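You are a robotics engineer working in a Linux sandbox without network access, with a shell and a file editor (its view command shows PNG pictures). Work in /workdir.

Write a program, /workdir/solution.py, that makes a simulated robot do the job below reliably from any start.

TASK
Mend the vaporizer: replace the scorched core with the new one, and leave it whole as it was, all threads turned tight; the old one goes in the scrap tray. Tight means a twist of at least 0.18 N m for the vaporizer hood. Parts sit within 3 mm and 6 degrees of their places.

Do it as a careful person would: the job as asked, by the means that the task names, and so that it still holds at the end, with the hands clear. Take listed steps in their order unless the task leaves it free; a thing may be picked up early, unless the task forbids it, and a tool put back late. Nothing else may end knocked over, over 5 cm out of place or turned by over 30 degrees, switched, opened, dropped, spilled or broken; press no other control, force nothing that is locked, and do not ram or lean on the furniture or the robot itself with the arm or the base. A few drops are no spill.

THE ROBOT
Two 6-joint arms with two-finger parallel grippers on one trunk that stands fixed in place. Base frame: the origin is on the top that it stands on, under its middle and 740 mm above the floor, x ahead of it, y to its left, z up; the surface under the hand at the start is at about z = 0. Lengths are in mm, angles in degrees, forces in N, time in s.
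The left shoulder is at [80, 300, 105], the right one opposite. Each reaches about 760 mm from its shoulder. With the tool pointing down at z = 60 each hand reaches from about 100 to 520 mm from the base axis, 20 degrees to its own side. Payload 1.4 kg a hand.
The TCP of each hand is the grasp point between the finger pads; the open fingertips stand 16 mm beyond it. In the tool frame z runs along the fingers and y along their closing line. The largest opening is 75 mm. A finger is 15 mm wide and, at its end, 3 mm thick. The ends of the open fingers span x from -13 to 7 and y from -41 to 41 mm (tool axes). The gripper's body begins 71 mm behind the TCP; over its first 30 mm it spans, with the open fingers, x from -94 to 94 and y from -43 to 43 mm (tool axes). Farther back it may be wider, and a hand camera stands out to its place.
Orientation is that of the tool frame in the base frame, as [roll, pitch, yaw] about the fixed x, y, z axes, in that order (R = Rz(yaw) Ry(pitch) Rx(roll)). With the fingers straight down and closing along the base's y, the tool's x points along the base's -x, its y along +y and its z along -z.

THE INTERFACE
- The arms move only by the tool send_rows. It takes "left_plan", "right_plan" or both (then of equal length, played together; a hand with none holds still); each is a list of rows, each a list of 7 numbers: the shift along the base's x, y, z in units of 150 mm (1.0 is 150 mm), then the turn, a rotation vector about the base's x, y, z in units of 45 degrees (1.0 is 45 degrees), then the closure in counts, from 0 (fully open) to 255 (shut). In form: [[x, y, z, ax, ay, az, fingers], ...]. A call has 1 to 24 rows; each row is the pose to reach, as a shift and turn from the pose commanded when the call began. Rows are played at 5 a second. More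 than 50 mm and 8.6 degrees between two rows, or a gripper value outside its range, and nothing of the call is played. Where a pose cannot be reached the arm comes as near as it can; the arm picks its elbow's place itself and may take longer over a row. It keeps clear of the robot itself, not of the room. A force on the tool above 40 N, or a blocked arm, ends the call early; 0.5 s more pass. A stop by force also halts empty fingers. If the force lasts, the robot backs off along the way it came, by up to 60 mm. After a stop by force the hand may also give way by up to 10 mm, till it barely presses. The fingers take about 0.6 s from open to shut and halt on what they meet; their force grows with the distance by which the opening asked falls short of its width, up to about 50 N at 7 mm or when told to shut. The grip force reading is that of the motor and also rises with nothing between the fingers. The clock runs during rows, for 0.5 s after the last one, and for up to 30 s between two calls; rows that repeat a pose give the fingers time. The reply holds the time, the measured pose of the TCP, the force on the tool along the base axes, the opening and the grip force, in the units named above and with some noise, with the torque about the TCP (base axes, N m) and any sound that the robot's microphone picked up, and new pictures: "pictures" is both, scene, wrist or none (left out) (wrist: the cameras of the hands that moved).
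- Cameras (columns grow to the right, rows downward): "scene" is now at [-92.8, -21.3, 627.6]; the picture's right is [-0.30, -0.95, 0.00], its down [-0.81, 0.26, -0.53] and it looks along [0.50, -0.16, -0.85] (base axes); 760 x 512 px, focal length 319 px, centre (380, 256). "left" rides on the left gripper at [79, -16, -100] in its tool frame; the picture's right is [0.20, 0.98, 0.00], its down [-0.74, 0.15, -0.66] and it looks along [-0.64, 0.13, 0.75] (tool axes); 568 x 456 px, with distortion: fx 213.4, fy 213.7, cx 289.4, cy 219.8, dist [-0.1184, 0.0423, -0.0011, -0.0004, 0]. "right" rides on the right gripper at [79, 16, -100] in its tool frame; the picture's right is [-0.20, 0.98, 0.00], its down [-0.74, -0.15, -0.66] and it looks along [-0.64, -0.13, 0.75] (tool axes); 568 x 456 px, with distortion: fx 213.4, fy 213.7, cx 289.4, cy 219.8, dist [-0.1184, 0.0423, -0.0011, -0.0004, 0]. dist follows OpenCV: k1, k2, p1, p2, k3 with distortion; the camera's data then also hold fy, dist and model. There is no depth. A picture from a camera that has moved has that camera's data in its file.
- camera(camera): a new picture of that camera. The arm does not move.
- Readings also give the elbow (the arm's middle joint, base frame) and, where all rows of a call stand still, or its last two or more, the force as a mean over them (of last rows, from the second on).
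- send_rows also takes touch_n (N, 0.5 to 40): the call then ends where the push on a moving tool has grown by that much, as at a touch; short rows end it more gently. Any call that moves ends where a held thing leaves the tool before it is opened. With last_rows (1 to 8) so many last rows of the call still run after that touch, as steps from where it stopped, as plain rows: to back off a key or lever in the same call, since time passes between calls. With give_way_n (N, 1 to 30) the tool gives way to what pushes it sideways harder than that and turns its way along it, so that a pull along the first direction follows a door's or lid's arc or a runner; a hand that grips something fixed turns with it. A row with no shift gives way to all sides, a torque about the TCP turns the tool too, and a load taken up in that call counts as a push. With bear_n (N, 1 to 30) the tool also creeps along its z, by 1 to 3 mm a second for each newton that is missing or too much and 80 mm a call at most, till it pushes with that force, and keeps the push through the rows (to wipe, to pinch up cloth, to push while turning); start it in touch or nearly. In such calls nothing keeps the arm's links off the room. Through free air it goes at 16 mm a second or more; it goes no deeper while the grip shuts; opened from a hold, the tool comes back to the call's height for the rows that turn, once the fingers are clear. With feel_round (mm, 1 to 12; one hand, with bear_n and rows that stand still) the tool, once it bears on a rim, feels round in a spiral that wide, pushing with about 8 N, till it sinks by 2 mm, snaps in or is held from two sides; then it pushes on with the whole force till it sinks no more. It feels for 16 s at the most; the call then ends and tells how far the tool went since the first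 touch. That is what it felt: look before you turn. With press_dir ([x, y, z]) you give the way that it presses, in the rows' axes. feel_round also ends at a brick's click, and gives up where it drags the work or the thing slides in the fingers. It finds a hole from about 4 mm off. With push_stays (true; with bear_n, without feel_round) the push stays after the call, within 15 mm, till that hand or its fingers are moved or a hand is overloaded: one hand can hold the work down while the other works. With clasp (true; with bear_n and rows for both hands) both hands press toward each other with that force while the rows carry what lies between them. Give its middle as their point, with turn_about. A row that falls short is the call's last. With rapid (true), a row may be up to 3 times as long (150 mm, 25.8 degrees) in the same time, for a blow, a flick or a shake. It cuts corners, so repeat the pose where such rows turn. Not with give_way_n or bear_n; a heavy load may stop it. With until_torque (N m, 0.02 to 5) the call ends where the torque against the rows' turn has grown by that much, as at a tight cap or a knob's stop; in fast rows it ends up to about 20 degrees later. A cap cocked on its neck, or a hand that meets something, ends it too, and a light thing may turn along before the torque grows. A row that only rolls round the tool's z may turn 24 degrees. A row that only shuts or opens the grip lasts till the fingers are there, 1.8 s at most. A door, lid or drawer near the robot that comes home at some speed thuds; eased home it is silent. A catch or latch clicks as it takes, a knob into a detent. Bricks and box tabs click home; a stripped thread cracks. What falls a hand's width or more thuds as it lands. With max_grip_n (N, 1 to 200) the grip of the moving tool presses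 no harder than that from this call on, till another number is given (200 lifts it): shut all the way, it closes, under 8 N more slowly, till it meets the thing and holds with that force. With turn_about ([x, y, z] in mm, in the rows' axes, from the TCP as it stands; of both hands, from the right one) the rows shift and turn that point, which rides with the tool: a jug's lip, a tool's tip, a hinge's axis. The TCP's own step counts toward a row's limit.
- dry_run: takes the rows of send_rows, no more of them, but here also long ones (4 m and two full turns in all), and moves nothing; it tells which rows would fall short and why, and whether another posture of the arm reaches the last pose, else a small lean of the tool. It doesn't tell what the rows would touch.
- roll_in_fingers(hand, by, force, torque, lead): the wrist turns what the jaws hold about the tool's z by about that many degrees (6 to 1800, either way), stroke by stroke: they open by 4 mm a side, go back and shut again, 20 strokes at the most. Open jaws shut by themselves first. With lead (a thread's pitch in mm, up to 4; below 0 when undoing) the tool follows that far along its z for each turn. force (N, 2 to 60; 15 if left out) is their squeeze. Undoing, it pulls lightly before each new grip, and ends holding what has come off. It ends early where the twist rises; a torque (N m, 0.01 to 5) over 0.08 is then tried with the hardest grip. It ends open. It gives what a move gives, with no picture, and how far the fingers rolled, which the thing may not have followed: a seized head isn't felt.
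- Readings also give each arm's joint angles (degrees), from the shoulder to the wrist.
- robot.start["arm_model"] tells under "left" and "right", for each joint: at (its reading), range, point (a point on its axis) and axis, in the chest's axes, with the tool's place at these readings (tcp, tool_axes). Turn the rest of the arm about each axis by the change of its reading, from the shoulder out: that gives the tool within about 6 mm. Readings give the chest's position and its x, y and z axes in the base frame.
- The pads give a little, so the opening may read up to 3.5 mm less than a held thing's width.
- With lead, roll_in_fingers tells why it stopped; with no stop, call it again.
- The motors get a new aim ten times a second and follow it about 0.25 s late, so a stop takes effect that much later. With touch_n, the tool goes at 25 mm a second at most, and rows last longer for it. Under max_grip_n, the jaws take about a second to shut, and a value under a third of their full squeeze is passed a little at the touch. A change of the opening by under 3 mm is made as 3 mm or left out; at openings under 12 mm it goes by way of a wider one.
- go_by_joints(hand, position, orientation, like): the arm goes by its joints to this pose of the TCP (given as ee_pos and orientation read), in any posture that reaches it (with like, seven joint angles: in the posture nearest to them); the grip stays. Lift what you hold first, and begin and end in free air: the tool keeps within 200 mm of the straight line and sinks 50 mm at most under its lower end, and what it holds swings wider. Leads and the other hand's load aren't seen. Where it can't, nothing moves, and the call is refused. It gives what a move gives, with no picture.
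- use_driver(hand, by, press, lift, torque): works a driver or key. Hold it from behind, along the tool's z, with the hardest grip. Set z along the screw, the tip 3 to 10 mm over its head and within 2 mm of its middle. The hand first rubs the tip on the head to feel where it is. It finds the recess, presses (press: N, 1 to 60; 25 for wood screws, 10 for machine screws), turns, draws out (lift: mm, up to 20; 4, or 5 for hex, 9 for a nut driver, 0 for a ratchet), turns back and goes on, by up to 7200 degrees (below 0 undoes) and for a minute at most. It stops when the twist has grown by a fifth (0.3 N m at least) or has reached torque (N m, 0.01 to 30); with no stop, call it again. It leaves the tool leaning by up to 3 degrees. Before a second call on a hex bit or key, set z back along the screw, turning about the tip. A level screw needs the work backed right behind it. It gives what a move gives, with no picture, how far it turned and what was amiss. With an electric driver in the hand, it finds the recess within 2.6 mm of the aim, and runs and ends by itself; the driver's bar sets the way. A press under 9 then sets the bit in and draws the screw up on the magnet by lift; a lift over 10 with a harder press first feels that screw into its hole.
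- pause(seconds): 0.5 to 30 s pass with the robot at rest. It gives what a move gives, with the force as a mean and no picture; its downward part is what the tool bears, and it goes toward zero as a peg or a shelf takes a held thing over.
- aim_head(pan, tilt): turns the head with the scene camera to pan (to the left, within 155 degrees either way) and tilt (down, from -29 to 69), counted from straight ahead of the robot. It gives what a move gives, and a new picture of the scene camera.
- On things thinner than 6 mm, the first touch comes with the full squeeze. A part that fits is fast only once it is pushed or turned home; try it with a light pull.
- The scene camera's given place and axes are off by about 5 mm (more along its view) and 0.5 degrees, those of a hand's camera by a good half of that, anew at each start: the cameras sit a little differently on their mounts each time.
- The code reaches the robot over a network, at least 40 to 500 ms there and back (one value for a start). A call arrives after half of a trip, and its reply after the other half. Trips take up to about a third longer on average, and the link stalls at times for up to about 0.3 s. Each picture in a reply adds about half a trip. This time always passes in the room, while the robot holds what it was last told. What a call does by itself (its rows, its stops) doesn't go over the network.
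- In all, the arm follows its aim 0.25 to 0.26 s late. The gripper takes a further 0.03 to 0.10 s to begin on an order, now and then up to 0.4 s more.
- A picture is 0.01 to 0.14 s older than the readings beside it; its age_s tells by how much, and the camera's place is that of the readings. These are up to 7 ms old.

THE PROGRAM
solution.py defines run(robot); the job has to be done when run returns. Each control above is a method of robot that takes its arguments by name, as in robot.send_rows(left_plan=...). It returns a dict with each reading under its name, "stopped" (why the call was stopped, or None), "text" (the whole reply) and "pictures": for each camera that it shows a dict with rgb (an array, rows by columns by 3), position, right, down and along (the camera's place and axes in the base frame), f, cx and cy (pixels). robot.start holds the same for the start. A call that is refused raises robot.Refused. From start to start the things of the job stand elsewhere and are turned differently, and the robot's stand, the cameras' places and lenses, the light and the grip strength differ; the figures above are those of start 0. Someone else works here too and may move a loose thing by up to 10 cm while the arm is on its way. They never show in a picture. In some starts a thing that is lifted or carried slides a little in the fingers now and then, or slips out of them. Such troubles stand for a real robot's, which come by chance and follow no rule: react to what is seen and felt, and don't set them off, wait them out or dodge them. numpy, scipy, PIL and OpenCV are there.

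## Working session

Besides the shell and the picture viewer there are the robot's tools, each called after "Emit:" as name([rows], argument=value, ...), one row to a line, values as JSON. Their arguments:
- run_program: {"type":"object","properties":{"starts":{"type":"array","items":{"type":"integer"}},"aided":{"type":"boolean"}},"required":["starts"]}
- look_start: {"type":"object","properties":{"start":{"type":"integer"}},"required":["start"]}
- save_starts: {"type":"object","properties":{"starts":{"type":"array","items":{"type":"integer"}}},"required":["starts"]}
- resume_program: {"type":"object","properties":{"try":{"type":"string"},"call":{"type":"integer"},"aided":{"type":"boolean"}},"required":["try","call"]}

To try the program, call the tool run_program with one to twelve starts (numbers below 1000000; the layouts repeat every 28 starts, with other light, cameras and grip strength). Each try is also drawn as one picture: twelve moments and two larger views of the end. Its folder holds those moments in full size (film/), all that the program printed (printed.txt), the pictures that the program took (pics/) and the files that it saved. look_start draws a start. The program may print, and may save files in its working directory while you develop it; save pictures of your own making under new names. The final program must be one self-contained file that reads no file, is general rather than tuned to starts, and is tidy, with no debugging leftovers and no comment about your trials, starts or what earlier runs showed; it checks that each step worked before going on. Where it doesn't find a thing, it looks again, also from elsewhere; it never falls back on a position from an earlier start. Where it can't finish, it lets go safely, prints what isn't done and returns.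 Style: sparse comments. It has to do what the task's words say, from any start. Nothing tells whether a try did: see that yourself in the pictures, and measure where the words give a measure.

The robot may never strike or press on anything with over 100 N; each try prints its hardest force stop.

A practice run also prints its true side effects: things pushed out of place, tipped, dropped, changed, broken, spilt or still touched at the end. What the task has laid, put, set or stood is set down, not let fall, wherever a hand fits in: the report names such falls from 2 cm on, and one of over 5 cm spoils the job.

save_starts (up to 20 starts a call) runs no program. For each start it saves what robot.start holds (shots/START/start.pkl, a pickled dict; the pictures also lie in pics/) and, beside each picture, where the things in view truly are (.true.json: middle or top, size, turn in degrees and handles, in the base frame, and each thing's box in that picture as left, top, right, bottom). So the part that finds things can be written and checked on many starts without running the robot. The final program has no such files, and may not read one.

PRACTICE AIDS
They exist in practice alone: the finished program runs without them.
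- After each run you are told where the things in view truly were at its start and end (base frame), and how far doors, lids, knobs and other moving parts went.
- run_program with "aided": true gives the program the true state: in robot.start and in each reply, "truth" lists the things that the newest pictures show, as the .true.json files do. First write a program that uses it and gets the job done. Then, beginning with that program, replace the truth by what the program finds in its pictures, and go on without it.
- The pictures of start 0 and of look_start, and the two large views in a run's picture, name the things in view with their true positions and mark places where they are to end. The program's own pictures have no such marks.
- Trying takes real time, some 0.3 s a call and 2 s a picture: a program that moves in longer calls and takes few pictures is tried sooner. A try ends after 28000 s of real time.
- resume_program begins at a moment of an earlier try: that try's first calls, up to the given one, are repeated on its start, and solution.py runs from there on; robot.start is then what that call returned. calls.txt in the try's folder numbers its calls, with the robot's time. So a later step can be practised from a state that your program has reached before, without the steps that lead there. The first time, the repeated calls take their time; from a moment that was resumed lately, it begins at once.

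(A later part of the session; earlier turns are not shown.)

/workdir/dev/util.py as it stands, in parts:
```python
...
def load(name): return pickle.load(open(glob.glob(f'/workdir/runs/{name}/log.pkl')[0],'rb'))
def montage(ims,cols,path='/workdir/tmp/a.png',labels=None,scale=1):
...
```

```bash
cd /workdir/dev && cat kin.py vis.py shapes.py
```

```text
import numpy as np
from scipy.spatial.transform import Rotation as Rot

Q_REF = np.array([0., 0, 90, 90, 90, 0])
Q_LO = np.array([-148., -88, 2, -88, 2, -118])
Q_HI = np.array([173., 118, 175, 88, 178, 118])
UP = np.array([0., 0, 1])


def rot(v):
    """Matrix of a rotation vector in degrees."""
    v = np.radians(np.asarray(v, float))
    a = np.sqrt(v @ v)
    if a < 1e-12:
        return np.eye(3)
    x, y, z = v / a
    k = np.array([[0, -z, y], [z, 0, -x], [-y, x, 0]])
    return np.eye(3) + np.sin(a) * k + (1 - np.cos(a)) * k @ k


def rotvec(m):
    return Rot.from_matrix(m[:3, :3]).as_rotvec(degrees=True)


def pose(p=(0, 0, 0), r=None):
    t = np.eye(4)
    t[:3, 3] = p
    if r is not None:
        t[:3, :3] = r
    return t


def inv(t):
    return pose(-t[:3, :3].T @ t[:3, 3], t[:3, :3].T)


def apply(t, pts):
    return np.asarray(pts, float) @ t[:3, :3].T + t[:3, 3]


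def gap(a, b):
    """Shift and turn that lead from pose a to pose b."""
    return np.r_[b[:3, 3] - a[:3, 3], rotvec(b[:3, :3] @ a[:3, :3].T)]


def moved(t, d):
    d = np.r_[d, np.zeros(6 - len(d))]
    return pose(t[:3, 3] + d[:3], rot(d[3:]) @ t[:3, :3])


def hand_pose(p, heading, lean):
    """Tool at p, its fingers leaning from straight down toward the heading."""
    return pose(p, rot([0, 0, heading]) @ rot([0, -lean, 0]) @ np.diag([-1., 1, -1]))


class Chain:
    def __init__(self, side):
        s = 1 if side == 'left' else -1
        y = 300. * s
        self.points = np.array([[60, y, 64.1], [80, y, 105], [80, y, 369], [325, y, 429], [364.5, y, 355], [325, y, 319.7]])
        self.axes = np.array([[0, 0, -s], [0, 1, 0], [0, 1, 0], [0, 1, 0], [s, 0, 0], [0, 0, s]], float)
        self.tool = pose([281, y, 188.74], np.diag([-1., 1, -1]))
        self.foot = self.points[0, :2]

    def frames(self, q):
        t, out = np.eye(4), []
        for p, a, d in zip(self.points, self.axes, q - Q_REF):
            r = rot(a * d)
            t = t @ pose(p - r @ p, r)
            out.append(t)
        return out

    def fk(self, q):
        return self.frames(q)[-1] @ self.tool

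    def jacobian(self, q):
        fr = self.frames(q)
        t = fr[-1] @ self.tool
        a = np.array([f[:3, :3] @ x for f, x in zip(fr, self.axes)])
        p = np.array([apply(f, x) for f, x in zip(fr, self.points)])
        return t, np.vstack([np.radians(np.cross(a, t[:3, 3] - p)).T, a.T])

    def bearing(self, p):
        return np.degrees(np.arctan2(p[1] - self.foot[1], p[0] - self.foot[0]))

    def ik(self, t, q=None):
        if q is None:
            q = np.array([self.bearing(t[:3, 3]) * self.axes[0, 2], 15, 90, 55, 90, 0.])
        for _ in range(40):
            now, j = self.jacobian(q)
            e = gap(now, t)
            if np.abs(e).max() < 0.005:
                return q
            d = np.linalg.solve(j.T @ j + 1e-4 * np.eye(6), j.T @ e)
            q = q + d * min(1, 20 / np.abs(d).max())
        return None

    def slack(self, t, q=None):
        q = self.ik(t, q)
        return -99. if q is None else min((q - Q_LO).min(), (Q_HI - q).min())
import cv2
from scipy.spatial import ConvexHull
from kin import *  #DEV

# Typical colours of the surfaces, and how much their brightness and hue vary (log units).
COLOURS = {
    'table': (112, 138, 115, .35, .09), 'wood': (85, 52, 25, .5, .09), 'plate': (150, 150, 146, .6, .09),
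    'teal': (10, 85, 78, .6, .09), 'black': (36, 38, 38, .5, .09), 'ceramic': (195, 192, 180, .35, .09),
    'steel': (110, 112, 110, .7, .09), 'red': (170, 60, 35, .4, .09), 'gold': (140, 112, 45, .6, .09),
    'scorch': (70, 55, 42, .6, .09), 'tray': (150, 35, 28, .4, .09), 'hand': (42, 43, 44, .4, .09),
    'blind': (42, 43, 44, .6, .09), 'room': (140, 150, 140, .3, .3),
}
STUFF = {name: i for i, name in enumerate(COLOURS)}


def tone(rgb):
    """Log brightness and two log colour ratios."""
    x = np.log(np.asarray(rgb, np.float32) + 20)
    return np.stack([x.mean(-1), x[..., 0] - x[..., 1], x[..., 2] - x[..., 1]], -1)


TONES = tone([c[:3] for c in COLOURS.values()])
VARIES = np.array([(c[3], c[4], c[4]) for c in COLOURS.values()])


def unit(v):
    return v / (np.linalg.norm(v, axis=-1, keepdims=True) + 1e-12)


class Lathe:
    """A solid of revolution: (radius, height, surface up to the next point) round its section."""

    def __init__(self, *profile):
        self.rz = np.array([p[:2] for p in profile], float)
        self.stuff = np.array([STUFF[p[2]] for p in profile[:-1]])
        self.radius, self.height = self.rz.max(0)

    def hit(self, o, d):
        (r0, z0), (r1, z1) = self.rz[:-1].T[:, :, None], self.rz[1:].T[:, :, None]
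        dd, od, oo = (d[:, :2] ** 2).sum(1), d[:, :2] @ o[:2], o[:2] @ o[:2]
        with np.errstate(all='ignore'):
            t = (z0 - o[2]) / d[:, 2]
            r = np.sqrt(oo + 2 * od * t + dd * t * t)
            best = np.where((z0 == z1) & ((r - r0) * (r - r1) <= 0) & (t > 0), t, np.inf)
            k = (r1 - r0) / (z1 - z0)
            u, v = r0 + k * (o[2] - z0), k * d[:, 2]
            a, b = dd - v * v, od - u * v
            root = np.sqrt(b * b - a * (oo - u * u))
            for t in ((-b - root) / a, (-b + root) / a):
                z = o[2] + t * d[:, 2]
                best = np.where(((z - z0) * (z - z1) < 0) & (t > 0) & (t < best), t, best)
        face = best.argmin(0)
        return best.min(0), face, self.stuff[face]

    def outline(self, eye, step):
        pts, tans = [], []
        for r, z in np.unique(self.rz[self.rz[:, 0] > 1], axis=0):
            a = np.linspace(0, 2 * np.pi, max(8, int(2 * np.pi * r / step)), endpoint=False)
            pts.append(np.c_[r * np.cos(a), r * np.sin(a), z + 0 * a])
            tans.append(np.c_[-np.sin(a), np.cos(a), 0 * a])
        far, toward = np.hypot(*eye[:2]) + 1e-6, np.arctan2(eye[1], eye[0])
        for (r0, z0), (r1, z1) in zip(self.rz, self.rz[1:]):
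            c = 2 if z0 == z1 else (r0 + (r1 - r0) / (z1 - z0) * (eye[2] - z0)) / far
            if abs(c) < 1:
                n = int(np.hypot(r1 - r0, z1 - z0) / step) + 1
                for a in toward + np.arccos(c) * np.array([1, -1]):
                    p, q = (np.array([r * np.cos(a), r * np.sin(a), z]) for r, z in ((r0, z0), (r1, z1)))
                    pts.append(p + np.outer((np.arange(n) + .5) / n, q - p))
                    tans.append(np.tile(unit(q - p), (n, 1)))
        return np.vstack(pts), np.vstack(tans)


class Convex:
    def __init__(self, corners, stuff):
        self.hull, self.stuff = ConvexHull(corners), STUFF[stuff]
        self.planes = self.hull.equations

    def hit(self, o, d):
        slope = self.planes[:, :3] @ d.T
        with np.errstate(all='ignore'):
            t = -(self.planes[:, :3] @ o + self.planes[:, 3])[:, None] / slope
        enter, leave = np.where(slope < 0, t, -np.inf).max(0), np.where(slope >= 0, t, np.inf).min(0)
        return np.where((enter < leave) & (enter > 0), enter, np.inf), np.zeros(len(d), int), np.full(len(d), self.stuff)

    def edges(self, eye):
        front = self.planes[:, :3] @ eye + self.planes[:, 3] > 0
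        return [self.hull.points[np.delete(self.hull.simplices[i], k)]
                for i, k in zip(*np.nonzero(front[:, None] & ~front[self.hull.neighbors]))]

    def outline(self, eye, step):
        pts, tans = [np.zeros((0, 3))], [np.zeros((0, 3))]
        for p, q in self.edges(eye):
            n = int(np.linalg.norm(q - p) / step / 1.5) + 1
            pts.append(p + np.outer((np.arange(n) + .5) / n, q - p))
            tans.append(np.tile(unit(q - p), (n, 1)))
        return np.vstack(pts), np.vstack(tans)


class Slab(Convex):
    """A box about the z axis whose edges are rounded."""

    def __init__(self, half_x, half_y, low, high, bevel, stuff):
        self.middle, self.bevel, self.stuff = np.array([0, 0, (low + high) / 2]), bevel, STUFF[stuff]
        self.half = np.array([half_x, half_y, (high - low) / 2]) - bevel
        n = np.mgrid[-2:3, -2:3, -2:3].reshape(3, -1).T
        n = unit(n[(np.abs(n).max(1) == 2) & (np.abs(n).min(1) != 1)].astype(float))
        self.planes = np.c_[n, -(np.abs(n) @ self.half + bevel + n @ self.middle)]

    def edges(self, eye):
        out = []
        for k in range(3):
            across = [i for i in range(3) if i != k]
            for sign in np.array([[1, 1], [1, -1], [-1, 1], [-1, -1]]):
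                corner = self.middle[across] + sign * self.half[across]
                v = eye[across] - corner
                for way in (1, -1):
                    a = np.arctan2(v[1], v[0]) + way * np.arccos(min(1, self.bevel / np.hypot(*v)))
                    n = np.array([np.cos(a), np.sin(a)])
                    if (n * sign >= 0).all():
                        ends = np.zeros((2, 3))
                        ends[:, across] = corner + self.bevel * n
                        ends[:, k] = self.middle[k] + self.half[k] * np.array([-1, 1])
                        out.append(ends)
        return out


class Picture:
    def __init__(self, data):
        self.rgb = np.asarray(data['rgb'], np.float32)
        self.f = np.array([data['f'], data.get('fy', data['f'])])
        self.c = np.array([data['cx'], data['cy']]) - .5
        self.dist = np.asarray(data.get('dist', np.zeros(5)), float)
        axes = Rot.from_matrix(np.c_[data['right'], data['down'], data['along']]).as_matrix()
        self.pose = pose(data['position'], axes)
        self.size = np.array(self.rgb.shape[1::-1])
        self.ground = 'table'

    def bend(self, xy):
        k1, k2, p1, p2, k3 = self.dist
        x, y = xy[..., 0], xy[..., 1]
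        r = x * x + y * y
        skew = np.stack([2 * p1 * x * y + p2 * (r + 2 * x * x), p1 * (r + 2 * y * y) + 2 * p2 * x * y], -1)
        return (1 + r * (k1 + r * (k2 + r * k3)))[..., None], skew

    def project(self, pts):
        p = apply(inv(self.pose), pts)
        xy = np.clip(p[..., :2] / np.maximum(p[..., 2:], 1e-3), -20, 20)
        gain, skew = self.bend(xy)
        return (xy * gain + skew) * self.f + self.c

    def rays(self, uv):
        xy = seen = (np.asarray(uv, float) - self.c) / self.f
        for _ in range(10):
            gain, skew = self.bend(xy)
            xy = (seen - skew) / gain
        return unit(np.concatenate([xy, np.ones_like(xy[..., :1])], -1)) @ self.pose[:3, :3].T

    def on_level(self, uv, z):
        d, eye = self.rays(uv), self.pose[:3, 3]
        return eye + d * (z - eye[2]) / np.minimum(d[..., 2:], -1e-3)

    def inside(self, uv, margin=3):
        return ((uv > margin) & (uv < self.size - 1 - margin)).all(-1)

    def sample(self, uv, image=None):
        uv = np.asarray(uv, np.float32)
        return cv2.remap(self.rgb if image is None else image, uv[..., 0], uv[..., 1], cv2.INTER_CUBIC,
                         borderMode=cv2.BORDER_REPLICATE)

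    def cast(self, uv, bodies):
        """Distance, body, face and surface that each pixel should show."""
        d, eye = self.rays(uv), self.pose[:3, 3]
        depth, which = np.full(len(d), 1e5), np.full(len(d), -1)
        face, stuff = np.zeros(len(d), int), np.full(len(d), STUFF[self.ground])
        for i, (shape, t) in enumerate(bodies):
            far, f, s = shape.hit(apply(inv(t), eye), d @ t[:3, :3])
            near = far < depth
            depth[near], which[near], face[near], stuff[near] = far[near], i, f[near], s[near]
        return depth, which, face, stuff

    def contour(self, bodies, others, spacing=2.5):
        """Visible edge points of the bodies: place, pixel, normal and the surfaces on both sides."""
        eye, pts, tans = self.pose[:3, 3], [], []
        for shape, t in bodies:
            p, d = shape.outline(apply(inv(t), eye), spacing * np.linalg.norm(t[:3, 3] - eye) / self.f[0])
            pts.append(apply(t, p))
            tans.append(d @ t[:3, :3].T)
        pts, tans = np.vstack(pts), np.vstack(tans)
        uv = self.project(pts)
        keep = self.inside(uv)
        pts, tans, uv = pts[keep], tans[keep], uv[keep]
        normal = unit(self.project(pts + .05 * tans) - uv)[:, ::-1] * [1, -1]
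        depth, which, face, stuff = (x.reshape(2, -1) for x in
                                     self.cast(np.vstack([uv - 1.2 * normal, uv + 1.2 * normal]), bodies + others))
        keep = (which[0] != which[1]) | (face[0] != face[1])
        keep &= (stuff != STUFF['blind']).all(0) & ((which < len(bodies)) | (stuff != STUFF['hand'])).all(0)
        keep &= (stuff != STUFF['hand']).any(0)
        keep[keep] = self.cast(uv[keep], bodies + others)[0] > np.linalg.norm(pts[keep] - eye, axis=1) - 2.5
        return pts[keep], uv[keep], normal[keep], stuff.T[keep]

    def edge_profiles(self, uv, normal, stuff, reach):
        """Along each normal, in half pixels: edge strength, and how well the colours beside it suit."""
        s = np.arange(-2 * reach - 4, 2 * reach + 5) / 2
        line = uv[:, None] + s[:, None] * normal[:, None]
        side = (normal[:, ::-1] * [1, -1])[:, None]
        rgb = (self.sample(line - side) + self.sample(line) + self.sample(line + side)).clip(0, 765) / 3
        step = np.linalg.norm(rgb[:, 6:-2] + rgb[:, 5:-3] - rgb[:, 3:-5] - rgb[:, 2:-6], axis=2) / 3
        t = tone(rgb)
        seen = t[:, 8:] - t[:, :-8]
        want = (TONES[stuff[:, 1]] - TONES[stuff[:, 0]])[:, None]
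        scale = np.hypot(VARIES[stuff[:, 0]], VARIES[stuff[:, 1]])[:, None]
        seen, want = seen / scale, want / scale
        power = (want ** 2).sum(2)
        share = ((seen * want).sum(2) / (power + 1e-6)).clip(.6, 1.5)
        miss = ((seen - share[..., None] * want) ** 2).sum(2) / (1 + .03 * power)
        return step, np.exp(-miss / 2), 3 + .03 * rgb[:, 4:-4].mean(2)

    def fit(self, bodies, others, pivot, spread, search=True):
        """Moves the bodies as one until their edges lie on those of the picture.

        spread: how far they may be off, as shifts and turns about the pivot (six numbers, or a 6 x k matrix).
        Gives the motion, the share of the edges that were found and the information about the six numbers.
        """
        basis = np.asarray(spread, float)
        basis = np.diag(basis)[:, basis > 0] if basis.ndim == 1 else basis
        x, rng = np.zeros(basis.shape[1]), np.random.default_rng(0)
        motion, found, info = np.eye(4), 0., np.zeros((6, 6))
        for wide in ((1., .25, 0, 0) if search else (0, 0)):
            pts, uv, normal, stuff = self.contour([(s, motion @ t) for s, t in bodies], others, 3.5 if wide else 2.5)
            if len(pts) < 12:
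                return motion, 0., np.zeros((6, 6))
            shift = np.stack([((self.project(pts + .01 * e) - uv) * normal).sum(1) / .01 for e in np.eye(3)], 1)
            full = np.c_[shift, np.radians(np.cross(pts - apply(motion, pivot), shift))]
            jac = full @ basis
            reach = int(min(60, 4 + 3 * wide * np.linalg.norm(jac, axis=1).max()))
            step, suits, floor = self.edge_profiles(uv, normal, stuff, reach)
            peak = np.zeros_like(step, bool)
            peak[:, 1:-1] = (step[:, 1:-1] >= step[:, :-2]) & (step[:, 1:-1] > step[:, 2:])
            merit = peak * suits * step ** 2 / (step ** 2 + floor ** 2)
            merit *= np.sqrt(step / (cv2.dilate(step, np.ones((1, 13))) + 1e-6))
            dx = best_shift(merit, jac, x, wide, rng) if wide else np.zeros_like(x)
            row, col = np.nonzero(merit > .03)
            a, b, c = step[row, col - 1], step[row, col], step[row, col + 1]
            at, worth = (col + .5 * (a - c) / (a - 2 * b + c)) / 2 - reach, merit[row, col]
            for width in (1.3, 1., .8, .7, .6, .6):
                off = at - jac[row] @ dx
                w = worth * np.exp(-.5 * (off / width) ** 2)
                total = np.bincount(row, w, len(pts))
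                w = w / (total[row] + .15) * EDGE_WEIGHT
                h = (jac[row].T * w) @ jac[row]
                dx = dx + np.linalg.solve(h + np.eye(len(x)), jac[row].T @ (w * off) - x - dx)
            x = x + dx
            motion = moved(pose(pivot), basis @ x) @ pose(-np.asarray(pivot))
            plain = np.where(stuff[:, 0] != stuff[:, 1], 1, .2)
            found, info = (total > .2) @ plain / plain.sum(), (full[row].T * w) @ full[row]
        self.last = pts[row], normal[row], uv[row] + normal[row] * at[:, None], w, stuff[row]  #DEV
        return motion, found, info


EDGE_WEIGHT = .5


def best_shift(merit, jac, x, wide, rng):
    """Random search, from coarse to fine, for the motion that puts most edge points on an edge."""
    rows, middle = np.arange(len(jac))[:, None], merit.shape[1] // 2
    pixels = np.sqrt((jac ** 2).sum(1).mean())
    seeds, radius = np.zeros((1, len(x))), 1.3 * wide
    while True:
        width = max(.8, .22 * radius * pixels)
        half = int(4 * width) + 1
        padded = np.pad(merit, ((0, 0), (half, half)))
        soft = np.max([padded[:, i:i + merit.shape[1]] * np.exp(-.5 * ((i - half) / 2 / width) ** 2)
                       for i in range(2 * half + 1)], 0)
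        soft[:, [0, -1]] = 0
        tries = np.vstack([seeds, seeds[rng.integers(len(seeds), size=250 * len(x))]
                           + radius * rng.standard_normal((250 * len(x), len(x)))])
        cols = np.rint(2 * jac @ tries.T + middle).astype(int).clip(0, merit.shape[1] - 1)
        score = soft[rows, cols].mean(0) - .004 * ((x + tries) ** 2).sum(1)
        seeds = tries[np.argsort(-score)[:20]]
        if radius * pixels < 1.2:
            return seeds[0]
        radius *= .55
from vis import *  #DEV


def box(xs, ys, zs, stuff):
    return Convex([[x, y, z] for x in xs for y in ys for z in zs], stuff)


class HandShape:
    """The gripper as its own camera sees it, in the tool frame."""

    def __init__(self, side):
        near = 1 if side == 'right' else -1
        blade = np.array([[6.3, 0, 14.3], [6.3, 2.7, 14.3], [-7, 0, 13.4], [-7, 2, 13.4], [-71.4, 3.4, -60],
                          [7, 0, -60], [7, 16.7, -60], [-50, 6, -60]])
        self.parts = [(Lathe((28.5, -200, 'hand'), (28.5, -85)), -44, 0),
                      (box((-85, -20), (-70, 70), (-55, -90), 'blind'), 0, 0),
                      (box((-30, 7), (-25 * near, 38 * near), (-62, -85), 'blind'), 0, -near),
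                      (box((-60, 7), (0, 30 * near), (-67, -75), 'blind'), 0, near)]
        for s, y, z in ((near, 25.3, -55.1), (-near, 23.1, -49.4)):
            back = np.array([[6.3, 1, 3.9], [-8, 1, 3.9], [6.4, y, z], [6.4, y, -65.8], [6.4, 3, -65.8],
                             [-45, y, -68], [-45, 3, -68]])
            self.parts += [(Convex(v * [1, s, 1], 'hand'), 0, s) for v in (blade, back)]

    def bodies(self, tool, width):
        return [(shape, tool @ pose([x, s * width / 2, 0])) for shape, x, s in self.parts]


BLOCK = Slab(70, 65, 1.8, 56.3, 9, 'wood')
PLATE = Slab(62.1, 57.3, 56.3, 58.2, .2, 'plate')
HOOD = Lathe((27, 0, 'teal'), (27, 29.7, 'black'), (27.1, 60.9, 'teal'), (27, 80.4, 'teal'), (21.6, 89, 'teal'),
             (13, 96, 'teal'), (0, 96))
MOUTH = Lathe((15, 12, 'blind'), (15, 26, 'blind'), (9, 26, 'blind'), (9, 55, 'blind'), (0, 55))
```

```bash
cd /workdir/dev && cat arm.py devhead.py devtail.py mk.sh x3.py util.py
```

```text
from shapes import *  #DEV

ROW_UNITS = np.array([150., 150, 150, 45, 45, 45])
LINK_MASSES = [(1, 80, 240, 1.3), (2, 200, 420, 1.), (3, 350, 390, .45), (4, 335, 350, .4), (5, 320, 280, .7)]
# How far each joint trails its command, and where it rests, in degrees.
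DRAG = np.array([.2, .33, .45, .3, .27, .28])
DROOP = np.array([0, -.03, .1, .02, 0, 0])


class Trouble(Exception):
    pass


class Arm:
    """One arm, with a running estimate of how its true pose differs from its readings."""

    def __init__(self, robot, side):
        self.robot, self.side, self.chain, self.shape = robot, side, Chain(side), HandShape(side)
        self.q, self.play, self.closure, self.squeeze = None, 0., 0., 200
        self.state, self.cov = np.zeros(36), np.eye(36)
        self.take(robot.start)
        self.cmd = self.read.copy()
        self.mount = inv(self.read) @ Picture(robot.start['pictures'][side]).pose

    def take(self, reply):
        self.reply = reply
        get = lambda name: np.array(reply[f'{self.side}_{name}'], float)
        self.read = pose(get('ee_pos'), Rot.from_euler('xyz', get('orientation'), degrees=True).as_matrix())
        self.width, self.grip_force = float(get('width')), float(get('finger_force'))
        self.force, self.torque = get('ft_force'), get('torque')
        joints = get('joint angles')[[0, 1, 3, 4, 5, 6]]
        q = self.chain.ik(self.read, joints)
        self.follow(joints if q is None else q)
        self.pose = moved(self.read, self.error(self.q))

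    def follow(self, q):
        if self.q is not None:
            self.play = np.clip(self.play - (q[0] - self.q[0]) / .17, -1, 1)
            keep = np.ones(len(self.state))
            keep[3:12] = np.exp(-.03 - np.abs(q - self.q).max() / 25)
            self.state, self.cov = self.state * keep, self.cov * np.outer(keep, keep) + np.diag(1 - keep ** 2)
        self.q = q

    def error_terms(self, q):
        """The expected error of the reading, and its growth with each unknown: passing errors,
        joint zeros, sag under the arm's weight, play in the first joint and the hand's seat."""
        frames, (t, j) = self.chain.frames(q), self.chain.jacobian(q)
        load = np.zeros(6)
        for link, x, z, mass in LINK_MASSES:
            centre = apply(frames[link], [x, self.chain.foot[1], z])
            for i, f in enumerate(frames[:link + 1]):
                lever, axis = centre - apply(f, self.chain.points[i]), f[:3, :3] @ self.chain.axes[i]
                load[i] += .00981 * mass * (axis[1] * lever[0] - axis[0] * lever[1])
        seat = np.kron(np.diag([.5, .3]), t[:3, :3])
        terms = np.c_[np.zeros((6, 3)), j * .06, np.eye(6)[:, :3] * .25, j * [.7, .7, .7, 1.5, 1.5, 1.5],
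                      (j * load)[:, 1:5] * [.2, .2, .6, .6], j[:, 4] * np.tanh(load[4] / .05) * .3,
                      j[:, 0] * self.play * .06, seat, np.eye(6)[:, :3] * 1.5, frames[2][:, :3].repeat([1, 1, 1, 3], 0)]
        return j @ (load * [0, .08, .08, .3, 0, 0]) + j[:, 0] * self.play * .16, terms

    def error(self, q):
        usual, terms = self.error_terms(q)
        return usual + terms @ self.state

    def joints_for(self, target, seed):
        q = self.chain.ik(target, seed)
        if q is not None:
            q = self.chain.ik(moved(target, -self.error(q)), q)
        if q is None or (q < Q_LO + .7).any() or (q > Q_HI - .7).any():
            raise Trouble(f'the {self.side} arm cannot reach {target[:3, 3].round()}')
        return q

    def send(self, commands, picture=False, **options):
        """Plays commanded poses; tells whether they ran to their end."""
        for i in range(0, len(commands), 24):
            part = commands[i:i + 24]
            rows = [[*map(float, gap(self.cmd, t) / ROW_UNITS), float(self.closure)] for t in part]
            extra = {'pictures': 'wrist'} if picture and i + 24 >= len(commands) else {}
            reply = self.robot.send_rows(**{self.side + '_plan': rows}, **extra, **options)
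            if not reply['stopped']:
                for t in part[-3:-1]:
                    q = self.chain.ik(t, self.q)
                    if q is not None and np.abs(gap(t, part[-1])).max() > 5:
                        self.follow(q)
            self.take(reply)
            self.cmd = self.read.copy() if reply['stopped'] or 'out of reach' in reply['text'] else part[-1]
            LOG.append(dict(h=self.side, r=reply, cmd=self.cmd, pose=self.pose, mount=self.mount, tag=TAG[0], opt=options))  #DEV
            note(self)  #DEV
            if reply['stopped']:
                return False
        return True

    def move(self, *targets, step=25., turn=7., rest=0, **options):
        """Goes through true poses in straight lines, leading each joint by its friction."""
        commands, q, last = [], self.q, self.pose
        held = self.chain.ik(self.cmd, q)
        lead = np.zeros(6) if held is None else (held - q + DROOP).clip(-DRAG, DRAG)
        for target in targets:
            d = gap(last, target)
            n = int(max(np.linalg.norm(d[:3]) / step, np.linalg.norm(d[3:]) / turn)) + 1
            for i in range(1, n + 1):
                before, q = q, self.joints_for(moved(last, d * i / n), q)
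                lead = (lead + 5 * (q - before)).clip(-DRAG, DRAG)
                commands.append(self.chain.fk(q + lead - DROOP))
            last = target
        return self.send(self.bridge(commands[0]) + commands + commands[-1:] * rest, **options)

    def bridge(self, first):
        d = gap(self.cmd, first)
        n = int(max(np.linalg.norm(d[:3]) / 48, np.linalg.norm(d[3:]) / 8.4)) + 1
        return [moved(self.cmd, d * i / n) for i in range(1, n)]

    def set_width(self, width, squeeze=None, rows=3, **options):
        self.closure = 255 * (1 - np.clip(width, 0, 75) / 75)
        if squeeze:
            options['max_grip_n'] = squeeze
        self.send([self.cmd] * rows, **options)

    def picture(self):
        if self.side not in self.reply.get('pictures', {}):
            self.send([self.cmd], picture=True)
        pic = Picture(self.reply['pictures'][self.side])
        pic.pose = self.pose @ self.mount
        return pic

    def fingers(self):
        return self.shape.bodies(self.pose, self.width)

    def find_mount(self):
        pic = self.picture()
        pic.pose, pic.ground = self.mount, 'room'
        motion, found, _ = pic.fit(self.shape.bodies(pose(), self.width), [], self.mount[:3, 3], [3, 3, 3, .35, .35, .35])
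        if found > .6:
            self.mount = inv(motion) @ self.mount
        return found

    def sight(self, site, shapes, others=(), loose=(30, 30, 10)):
        """Corrects the estimate of the arm and of the site's place from the shapes that stand there."""
        pic, pivot = self.picture(), site[:3, 3] + [0, 0, 80]
        carry = np.eye(6)
        carry[:3, 3:] = np.radians(np.cross(np.eye(3), pivot - self.pose[:3, 3]).T)
        h = -carry @ self.error_terms(self.q)[1]
        h[[0, 1, 5], [0, 1, 2]] = 1
        noise = np.diag([.15, .15, .15, .1, .1, .1]) ** 2
        spread = h @ self.cov @ h.T + noise
        motion, found, info = pic.fit([(s, site @ t) for s, t in shapes], self.fingers() + list(others), pivot,
                                      np.linalg.cholesky(spread))
        seen = np.r_[apply(motion, pivot) - pivot, rotvec(motion)]
        print('   sight', round(found, 2), seen, 'sd', np.sqrt(np.diag(spread)))  #DEV
        if found < .5:
            return None
        gain = self.cov @ h.T @ np.linalg.inv(spread)
        self.state = self.state + gain @ seen
        self.cov = self.cov - gain @ (spread - np.linalg.inv(np.linalg.inv(spread) + info)) @ gain.T
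        site = moved(site, [*self.state[:2], 0, 0, 0, self.state[2]])
        self.state[:3] = 0
        self.pose = moved(self.read, self.error(self.q))
        return site

    def doubt_site(self, shift, turn):
        self.cov[[0, 1, 2], [0, 1, 2]] += np.square([shift, shift, turn])
import pickle, contextlib, traceback
import numpy as np
np.set_printoptions(precision=2, suppress=True, linewidth=220)
LOG=[];TAG=['']
def thing(r,n):
    for t in r.get('truth',[]):
        if t['name']==n: return t
def note(a):
    r=a.reply
    extra=[l for l in r['text'].split('\n') if not l.startswith(('left_','right_','time','chest','head','left joints','right joints'))]
    print(len(LOG),TAG[0],a.pose[:3,3].round(1),'lag',gap(a.cmd,a.read)[[0,1,2,5]].round(1),'F',a.force,'Mz',a.torque[2],'w',a.width,a.grip_force,*extra)
def tr(a,*names):
    for t in a.reply.get('truth',[]):
        if any(n in t['name'] for n in names) and 'centre' in t: print('      T',t['name'],t['centre'],t['yaw'],t['tilt'],t['foot_top_z'])
_run = run
def run(robot):
    with open('out.txt','w') as f, contextlib.redirect_stdout(f):
        try: _run(robot)
        except Exception: traceback.print_exc(file=f)
    pickle.dump((robot.start,LOG),open('log.pkl','wb'))
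    print(''.join(open('out.txt').readlines()[-2:])[-260:])
#!/bin/bash
# dev build: mk.sh main1.py [main2.py ...]
cd /workdir/dev; cat devhead.py kin.py vis.py shapes.py arm.py "$@" devtail.py | grep -v 'import \*  #DEV' > ../solution.py; python3 -m py_compile ../solution.py
def begin(robot):
    a=Arm(robot,'right'); print('mount',a.find_mount())
    v=thing(robot.start,'desk vaporizer'); site=pose([*v['centre'][:2],0],rot([0,0,v['yaw']]))
    b=a.chain.bearing(site[:3,3]); u=rot([0,0,b])[:,0]
    whole=[(BLOCK,pose()),(PLATE,pose()),(HOOD,pose([0,0,62])),(MOUTH,pose([0,0,146]))]
    a.move(hand_pose([370,-300,150],0,10),hand_pose([370,-300,240],0,28))
    for hd in(35,-35,0):
        a.move(hand_pose(site[:3,3]-rot([0,0,hd])@u*40+UP*225,b+hd,25),rest=1,picture=True); site=a.sight(site,whole)
    a.move(hand_pose(site[:3,3]-u*3+UP*170,b,20),rest=1,picture=True); site=a.sight(site,whole)
    return a,site,b,whole
def run(robot):
    a,site,b,whole=begin(robot)
    at=lambda hd,z: hand_pose(site[:3,3]-rot([0,0,b+hd])[:,0]*3+UP*z,b+hd,20)
    z=135
    a.move(at(0,z),step=10,rest=1,picture=True); site=a.sight(site,whole)
    for k in range(9):
        TAG[0]='back'; a.move(*[at(h,z) for h in ([25,0,-25,-50] if k else [-25,-50])],rest=1,picture=True); tr(a,'hood','desk')
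        TAG[0]='grip'; a.set_width(0,30)
        for hs in([-25,0],[25,50]):
            TAG[0]='turn'; a.move(*[at(h,z) for h in hs],rest=2)
        z0=a.pose[2,3]
        TAG[0]='pull'; a.move(at(50,z+6),step=3,rest=2,picture=True); tr(a,'hood','desk','mouth')
        if a.pose[2,3]-z0>4.3:
            a.move(at(50,z+14),step=3,rest=2,picture=True); tr(a,'hood','desk','mouth')
            if a.pose[2,3]-z0>11: break
        a.move(at(50,z),step=3)
        TAG[0]='open'; a.set_width(70)
    else: return
    TAG[0]='lift'
    a.move(at(25,z+16),at(0,z+20),rest=1,picture=True); tr(a,'hood')
    for dz in (45,70,92): a.move(at(0,z+dz),step=6,rest=1,picture=True); tr(a,'hood')
    a.move(hand_pose([300,-390,z+92],-20,22),rest=1,picture=True)
    a.move(hand_pose([300,-390,z-62+10],-20,20),rest=2,picture=True); tr(a,'hood')
    TAG[0]='down'
    for dz in range(6,-14,-2): a.move(hand_pose([300,-390,z-62+dz],-20,20),rest=2)
    a.set_width(75,picture=True); tr(a,'hood','mouth')
    a.move(hand_pose([300,-390,190],-20,20),step=12)
    TAG[0]='look'
    for hd,d,zz in((0,40,175),(40,0,170),(-40,0,170),(0,10,135),(0,40,120)):
        a.move(hand_pose(site[:3,3]-rot([0,0,b+hd])[:,0]*d+UP*zz,b+hd,20),rest=1,picture=True)
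    print(a.reply['truth'])
import os;os.environ["OMP_NUM_THREADS"]="1";os.environ["OPENBLAS_NUM_THREADS"]="1"
import sys,pickle,glob,json,cv2,numpy as np
sys.path.insert(0,'/workdir/dev')
from kin import *
np.set_printoptions(precision=2,suppress=True,linewidth=200)
def load(name): return pickle.load(open(glob.glob(f'/workdir/runs/{name}/log.pkl')[0],'rb'))
def montage(ims,cols,path='/workdir/tmp/a.png',labels=None,scale=1):
    h=max(i.shape[0] for i in ims);w=max(i.shape[1] for i in ims);rows=-(-len(ims)//cols)
    o=np.zeros((rows*h,cols*w,3),np.uint8)
    for k,i in enumerate(ims):
        i=np.ascontiguousarray(i).copy()
        if i.ndim==2:i=np.dstack([i]*3)
        if labels: cv2.putText(i,str(labels[k]),(3,14),0,.5,(255,255,0),1,cv2.LINE_AA)
        o[k//cols*h:k//cols*h+i.shape[0],k%cols*w:k%cols*w+i.shape[1]]=i
    if scale!=1:o=cv2.resize(o,None,fx=scale,fy=scale,interpolation=cv2.INTER_AREA if scale<1 else cv2.INTER_CUBIC)
    cv2.imwrite(path,o[...,::-1])
def thing(r,n):
    for t in r['truth']:
        if t['name']==n: return t
def readT(r,h): return pose(r[h+'_ee_pos'], Rot.from_euler('xyz', r[h+'_orientation'], degrees=True).as_matrix())
def overlay(pic,bodies,others=[],k=2,box=None,gamma=1):
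    im=cv2.resize((255*(pic.rgb.clip(0,255)/255)**gamma).astype(np.uint8),None,fx=k,fy=k,interpolation=cv2.INTER_CUBIC)
    if bodies:
      pts,uv,n,st=pic.contour(bodies,others)
      for u in (uv+.5)*k-.5: cv2.circle(im,(int(u[0]*16),int(u[1]*16)),10,(255,0,255),-1,cv2.LINE_AA,4)
    if box is not None:
        c,h=box; c=pic.project(np.array(c,float)) if len(c)==3 else c
        im=cv2.getRectSubPix(im,(int(2*h*k),int(2*h*k)),(float(c[0]*k),float(c[1]*k)))
    return im[::-1,::-1] if pic.dist.any() else im
from shapes import *
HS={h:HandShape(h) for h in('left','right')}
def mount_of(r,h):
    p=Picture(r['pictures'][h]);p.pose=inv(readT(r,h))@p.pose;p.ground='room'
    m,f,_=p.fit(HS[h].bodies(pose(),r[h+'_width']),[],p.pose[:3,3],[2.5,2.5,2.5,.4,.4,.4])
    return inv(m)@p.pose
cv2.setNumThreads(0)
```

View /workdir/start0/pics/000_scene.png

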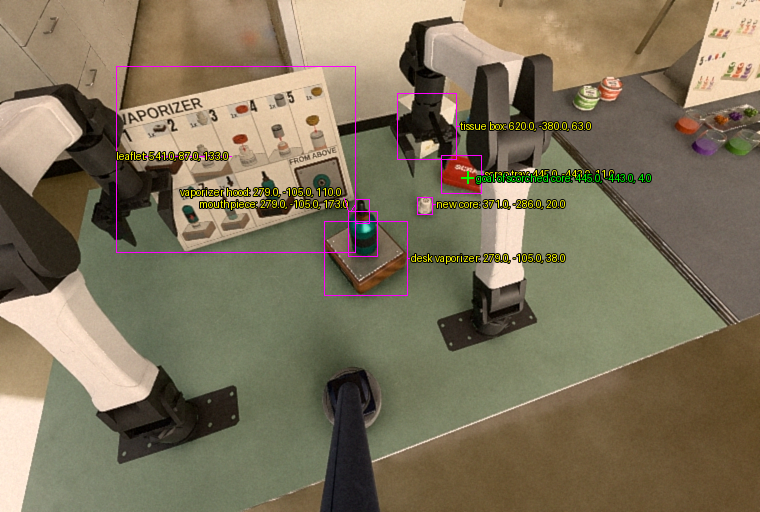

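```bash
cd /workdir && ls runs runs/006* runs/006*/pics | head -80; tail -45 runs/006*/out.txt; cat shots/8/pics/*scene*.true.json | head -100
```

```text
runs:
003_start0
004_start0
004_start20
004_start8
005_start0
006_start8

runs/006_start8:
calls.txt
film
film.png
log.pkl
out.txt
pics
printed.txt
solution.py

runs/006_start8/pics:
000_left.json
000_left.png
000_right.json
000_right.png
000_scene.json
000_scene.png
002_right.json
002_right.png
003_right.json
003_right.png
005_right.json
005_right.png
006_right.json
006_right.png
007_right.json
007_right.png
009_right.json
009_right.png
014_right.json
014_right.png
018_right.json
018_right.png
024_right.json
024_right.png
027_right.json
027_right.png
033_right.json
033_right.png
036_right.json
036_right.png
042_right.json
042_right.png
045_right.json
045_right.png
051_right.json
051_right.png
054_right.json
054_right.png
060_right.json
060_right.png
063_right.json
063_right.png
069_right.json
069_right.png
072_right.json
072_right.png
078_right.json
078_right.png
081_right.json
081_right.png
086_right.json
086_right.png
43 grip [ 279.3 -130.9  139. ] lag [-0.2  0.2  3.1  0. ] F [-0.1 -1.2  2.7] Mz 0.0 w 53.1 30.2
44 turn [ 279.1 -132.3  138.9] lag [ 1.2  1.   4.3 -0.6] F [-1.   0.5  3.8] Mz -0.09 w 52.8 29.7
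45 turn [ 280.6 -132.2  139.3] lag [-1.5  2.3  3.4 -0.8] F [-0.5  1.   1.7] Mz -0.05 w 52.8 29.2
46 pull [ 281.1 -132.7  139.6] lag [-1.9  2.9 -2.2 -0.3] F [-1.3  0.5 -4.5] Mz -0.07 w 52.8 29.8
      T desk vaporizer [281.0, -132.0, 38.0] -93.0 0 [0.0, 76.0]
      T mouthpiece [279.0, -132.0, 179.0] 119.0 6 [150.0, 207.0]
      T vaporizer hood [281.0, -132.0, 115.0] 142.0 0 [67.0, 163.0]
47 pull [ 280.8 -132.5  139.3] lag [-1.   3.6  6.9 -0.4] F [0.7 1.9 5.6] Mz -0.06 w 52.8 29.2
48 open [ 280.7 -132.2  139.5] lag [-1.1  3.9  7.1 -0.3] F [-0.4  0.6  0.3] Mz 0.0 w 69.9 0.1
49 back [ 278.8 -133.3  138.4] lag [-0.9 -2.1  2.5  0.2] F [-2.4 -1.8 -0.2] Mz 0.01 w 69.9 0.1
      T desk vaporizer [281.0, -132.0, 38.0] -93.0 0 [0.0, 76.0]
      T vaporizer hood [281.0, -132.0, 115.0] 142.0 0 [67.0, 163.0]
50 grip [ 279.9 -131.1  139.2] lag [0.2 0.1 3.3 0.2] F [0.6 0.  2.3] Mz 0.03 w 53.7 26.7
51 turn [ 279.5 -131.6  139.4] lag [ 1.6  1.7  4.8 -0.6] F [0.6 0.8 2.8] Mz -0.03 w 53.7 26.2
52 turn [ 280.7 -131.8  139.4] lag [-1.4  2.7  3.5 -0.5] F [-1.3  0.5  2.3] Mz -0.07 w 53.4 26.2
53 pull [ 281.1 -132.1  139.6] lag [-2.1  3.8 -2.2  0.3] F [-3.6  0.6 -2.1] Mz -0.03 w 53.4 26.3
      T desk vaporizer [281.0, -132.0, 38.0] -93.0 0 [0.0, 76.0]
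      T mouthpiece [281.0, -132.0, 178.0] -151.0 0 [151.0, 205.0]
      T vaporizer hood [281.0, -132.0, 116.0] -119.0 0 [68.0, 163.0]
54 pull [ 280.7 -132.   139.3] lag [-1.   4.4  6.6  0.6] F [-0.4  0.1  4.5] Mz 0.07 w 53.4 26.1
55 open [ 280.7 -131.6  139.6] lag [-0.9  4.7  6.9  0.6] F [-0.6  0.1  0.5] Mz 0.0 w 69.6 0.1
56 back [ 279.2 -133.1  139.3] lag [-0.3 -2.1  3.4  0.5] F [-2.3 -2.7  1.6] Mz 0.02 w 69.6 0.1
      T desk vaporizer [281.0, -132.0, 38.0] -93.0 0 [0.0, 76.0]
      T vaporizer hood [281.0, -132.0, 116.0] -120.0 0 [68.0, 163.0]
57 grip [ 280.2 -131.4  140.1] lag [ 0.5 -0.2  4.2  0.1] F [-1.2 -1.5  2.1] Mz 0.03 w 53.4 29.5
58 turn [ 279.8 -131.1  140.2] lag [ 1.9  2.2  5.6 -0.9] F [0.9 0.5 3.7] Mz -0.07 w 53.4 29.2
59 turn [ 280.6 -131.6  140.1] lag [-1.5  2.9  4.3 -0.4] F [-0.4  1.   1.4] Mz -0.08 w 53.4 28.9
60 pull [ 280.7 -131.7  140.5] lag [-2.   3.7 -1.3 -0.1] F [-3.1  0.1 -2.7] Mz -0.04 w 53.4 28.8
      T desk vaporizer [281.0, -132.0, 38.0] -93.0 0 [0.0, 76.0]
      T mouthpiece [281.0, -132.0, 179.0] -57.0 0 [152.0, 206.0]
      T vaporizer hood [281.0, -132.0, 116.0] -20.0 0 [69.0, 164.0]
61 pull [ 280.8 -132.   140.1] lag [-1.   3.9  8.4 -0.2] F [0.5 1.2 5.7] Mz -0.03 w 53.4 29.3
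62 open [ 280.5 -131.4  140.4] lag [-1.1  4.3  8.8 -0.2] F [ 0.   1.  -0.2] Mz -0.01 w 70.5 0.3
63 back [ 279.4 -133.   140.2] lag [ 0.2 -2.3  4.3  0.1] F [-1.8 -2.2  2.3] Mz 0.05 w 70.5 0.6
      T desk vaporizer [281.0, -132.0, 38.0] -93.0 0 [0.0, 76.0]
      T vaporizer hood [281.0, -132.0, 116.0] -21.0 0 [69.0, 164.0]
64 grip [ 280.1 -131.2  141.7] lag [ 0.5 -0.   5.8  0.1] F [-1.2 -1.1  2.1] Mz 0.04 w 52.8 27.3
65 turn [ 280.  -131.4  141.9] lag [ 2.1  1.9  7.3 -0.7] F [-0.4  0.5  6. ] Mz -0.09 w 52.8 26.8
66 turn [ 280.8 -131.5  141.8] lag [-1.3  3.   6.  -0.7] F [0.  0.7 3. ] Mz -0.04 w 52.8 26.7
67 pull [ 281.4 -132.1  142.1] lag [-1.3  3.2  0.3 -0.2] F [-2.2  0.  -1.6] Mz -0.05 w 52.8 27.1
      T desk vaporizer [281.0, -132.0, 38.0] -93.0 0 [0.0, 76.0]
      T mouthpiece [281.0, -132.0, 180.0] 30.0 0 [153.0, 207.0]
      T vaporizer hood [281.0, -132.0, 117.0] 76.0 0 [69.0, 165.0]
68 pull [ 280.9 -131.7  141.7] lag [-0.2  3.2 10.1 -0.3] F [ 0.5 -0.4  5.3] Mz 0.09 w 52.8 27.3
69 open [ 280.7 -131.2  142.1] lag [ 0.1  3.1 10.5 -0.5] F [-0.2  0.6  0.8] Mz -0.03 w 69.9 0.1
{"time_s": 0.0, "things": [{"name": "desk vaporizer", "centre": [281.0, -132.0, 38.0], "size": [140.0, 130.0, 76.0], "yaw": -93.0, "tilt": 0, "foot_top_z": [0.0, 76.0], "box": [372, 216, 443, 279]}, {"name": "new core", "centre": [404.0, -218.0, 20.0], "size": [37.0, 37.0, 41.0], "yaw": -66.0, "tilt": 0, "foot_top_z": [0.0, 41.0], "box": [422, 195, 437, 213]}, {"name": "mouthpiece", "centre": [281.0, -132.0, 173.0], "size": [28.0, 24.0, 54.0], "yaw": -93.0, "tilt": 0, "foot_top_z": [146.0, 200.0], "box": [403, 193, 418, 216]}, {"name": "vaporizer hood", "centre": [281.0, -132.0, 110.0], "size": [54.0, 54.0, 96.0], "yaw": -93.0, "tilt": 0, "foot_top_z": [62.0, 158.0], "box": [394, 205, 423, 249]},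 {"name": "scrap tray inside", "top": [457.0, -376.0, 4.0], "size": [120.0, 90.0], "yaw": -104.0}, {"name": "scrap tray", "centre": [457.0, -376.0, 11.0], "size": [130.0, 100.0, 22.0], "yaw": -104.0, "tilt": 0, "foot_top_z": [0.0, 22.0], "box": [456, 167, 510, 201]}, {"name": "tissue box", "centre": [670.0, -330.0, 63.0], "size": [110.0, 110.0, 125.0], "yaw": -71.0, "tilt": 0, "foot_top_z": [0.0, 125.0], "box": [419, 83, 467, 154]}, {"name": "leaflet", "centre": [610.0, 51.0, 133.0], "size": [420.0, 193.0, 265.0], "yaw": -97.0, "tilt": 0, "foot_top_z": [0.0, 265.0], "box": [204, 54, 395, 192]}, {"name": "vape box", "centre": [670.0, -540.0, 11.0], "size": [50.0, 110.0, 22.0], "yaw": -56.0, "tilt": 0, "foot_top_z": [0.0, 22.0], "box": [491, 112, 522, 140]}]}
```

```bash
cd /workdir && ls tmp | head -50; cat dev/bundle.py; cat tmp/f_base.py; python3 -c "
import sys;sys.path.insert(0,'dev')
from util import *
s,L=load('006_start8')
ims=[l['r']['pictures']['right']['rgb'][::-1,::-1] for l in L if l['r'].get('pictures')]
montage([ims[i] for i in (0,2,3,4,5,-1)],3)
"
```

```text
a.png
b.png
base.pkl
f_base.py
f_err.py
f_err2.py
f_hand.py
f_lag.py
k0.py
m0.png
m1.png
m2.png
m3.png
reach.py
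from util import *
from vis import *
from scipy.spatial import cKDTree
from multiprocessing import Pool
def dense(pic,bodies):
    eye=pic.pose[:3,3];P=[];D=[]
    for sh,t in bodies:
        p,d=sh.outline(apply(inv(t),eye),.7);P.append(apply(t,p));D.append(d@t[:3,:3].T)
    return np.vstack(P),np.vstack(D)
def foot(P,D,pts):
    i=cKDTree(P).query(pts)[1]; return P[i]+D[i]*((pts-P[i])*D[i]).sum(1)[:,None]
G={}
def one(a):
    k,th,T,search=a; it=G['items'][k]; make=G['make']; pic=it['pic']
    B=lambda th:[(s,T@t) for s,t in make(th,it)]
    pic.last=None
    m,found,info=pic.fit(B(th),it['others'],apply(T,it['pivot']),it['spread'] if search else np.array(it['spread'])*.3,search)
    if pic.last is None: return T,0,0,0,0
    T=m@T; pts,n,uv,w,st=pic.last
    p0=foot(*dense(pic,B(th)),pts); u0=pic.project(p0); r=((uv-u0)*n).sum(1)
    sh=np.stack([((pic.project(p0+.01*e)-u0)*n).sum(1)/.01 for e in np.eye(3)],1)
    Jp=np.c_[sh,np.radians(np.cross(p0-apply(T,it['pivot']),sh))]*it['spread']
    J=np.stack([((pic.project(foot(*dense(pic,B(th+.05*e)),p0))-u0)*n).sum(1)/.05 for e in np.eye(len(th))],1).clip(-8,8)
    x=gap(it['T0']@pose(it['pivot']),T@pose(it['pivot']))/np.maximum(it['spread'],1e-6)*(np.array(it['spread'])>0)
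    A=(Jp.T*w)@Jp+np.eye(6);C=(J.T*w)@Jp;gp=Jp.T@(w*r)-x
    H=(J.T*w)@J-C@np.linalg.solve(A,C.T); g=J.T@(w*r)-C@np.linalg.solve(A,gp)
    return T,found,H,g,(np.sqrt((w*r*r).sum()/w.sum()),A,C,gp)
def bundle(items,make,th,sig,iters=6,minfound=.35,nsearch=2):
    th=np.array(th,float);th0=th.copy();G.update(items=items,make=make);sig=np.ones(len(th))*sig
    for it in items: it.setdefault('T',it['T0'])
    with Pool(2) as pool:
      for k in range(iters):
        out=pool.map(one,[(i,th,it['T0'] if k<nsearch else it['T'],k<nsearch) for i,it in enumerate(items)])
        H=np.diag(1/sig**2);g=(th0-th)/sig**2
        for it,o in zip(items,out):
            it['T'],it['found']=o[:2]
            if o[1]>minfound: H=H+o[2];g=g+o[3]
        d=np.linalg.solve(H,g);th=th+d
        for it,o in zip(items,out):
            if o[1]>minfound:
                _,A,C,gp=o[4]; it['T']=moved(it['T']@pose(it['pivot']),np.linalg.solve(A,gp-C.T@d)*it['spread'])@pose(-np.array(it['pivot'],float))
        if k in(0,iters-2,iters-1): print(k,'found',np.percentile([o[1] for o in out],[0,10,50,90]),'rms',np.median([o[4][0] for o in out if o[1]>0]).round(2),th,flush=True)
    print('sd',np.sqrt(np.diag(np.linalg.inv(H))))
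    return th
import sys;sys.path.insert(0,'dev')
from bundle import *
def make(t,it):
    return [(Slab(t[0],t[1],t[2],t[7]-t[16],t[4],'wood'),pose()),(Slab(t[5],t[6],t[7]-t[16],t[7],.2,'plate'),pose()),
     (Lathe((t[8],0,'teal'),(t[8],t[10],'black'),(t[9],t[10]+.5,'black'),(t[9],t[11]-.5,'black'),(t[8],t[11],'teal'),(t[8],t[12],'teal'),(t[14],t[15],'teal'),(t[13],96,'teal'),(0,96)),pose([0,0,62])),
     (Lathe((15,158,'blind'),(15,172,'blind'),(9,172,'blind'),(9,201,'blind'),(0,201)),pose())]
items=[];h='right'
for n in(0,8,20):
    s,L=load(f'004_start{n}');M=mount_of(s,h);v=thing(s,'desk vaporizer');B=pose([*v['centre'][:2],0],rot([0,0,v['yaw']]))
    for i,l in enumerate(L):
        if l['tag'] in('cal','back','low'):
            r=l['r'];p=Picture(r['pictures'][h]);T=readT(r,h);p.pose=T@M
            items.append(dict(pic=p,others=HS[h].bodies(T,75),T0=B,pivot=apply(inv(B),T[:3,3]),spread=[7,7,7,3,3,3],n=n,i=i,l=l,Tr=T,tag=l['tag']))
th=bundle(items,make,[70,65,3,58,7,62,57,59,27,27.2,30,61,81,13,21.4,89.5,1.5],[.05,.05]+[2]*15,iters=14,minfound=.5,nsearch=5)
for it in items: it['true']=it['T0']@inv(it['T'])@it['Tr']
for it in items[::6]: print(it['n'],it['i'],round(it['found'],2),gap(it['Tr'],it['true']))
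pickle.dump((th,items),open('tmp/base.pkl','wb'))
montage([overlay(it['pic'],[(s,it['T']@t) for s,t in make(th,it)],it['others'],k=2.5,gamma=.8,box=(it['T'][:3,3]+[0,0,90],115)) for it in (items[0],items[45],items[75])],3)
```

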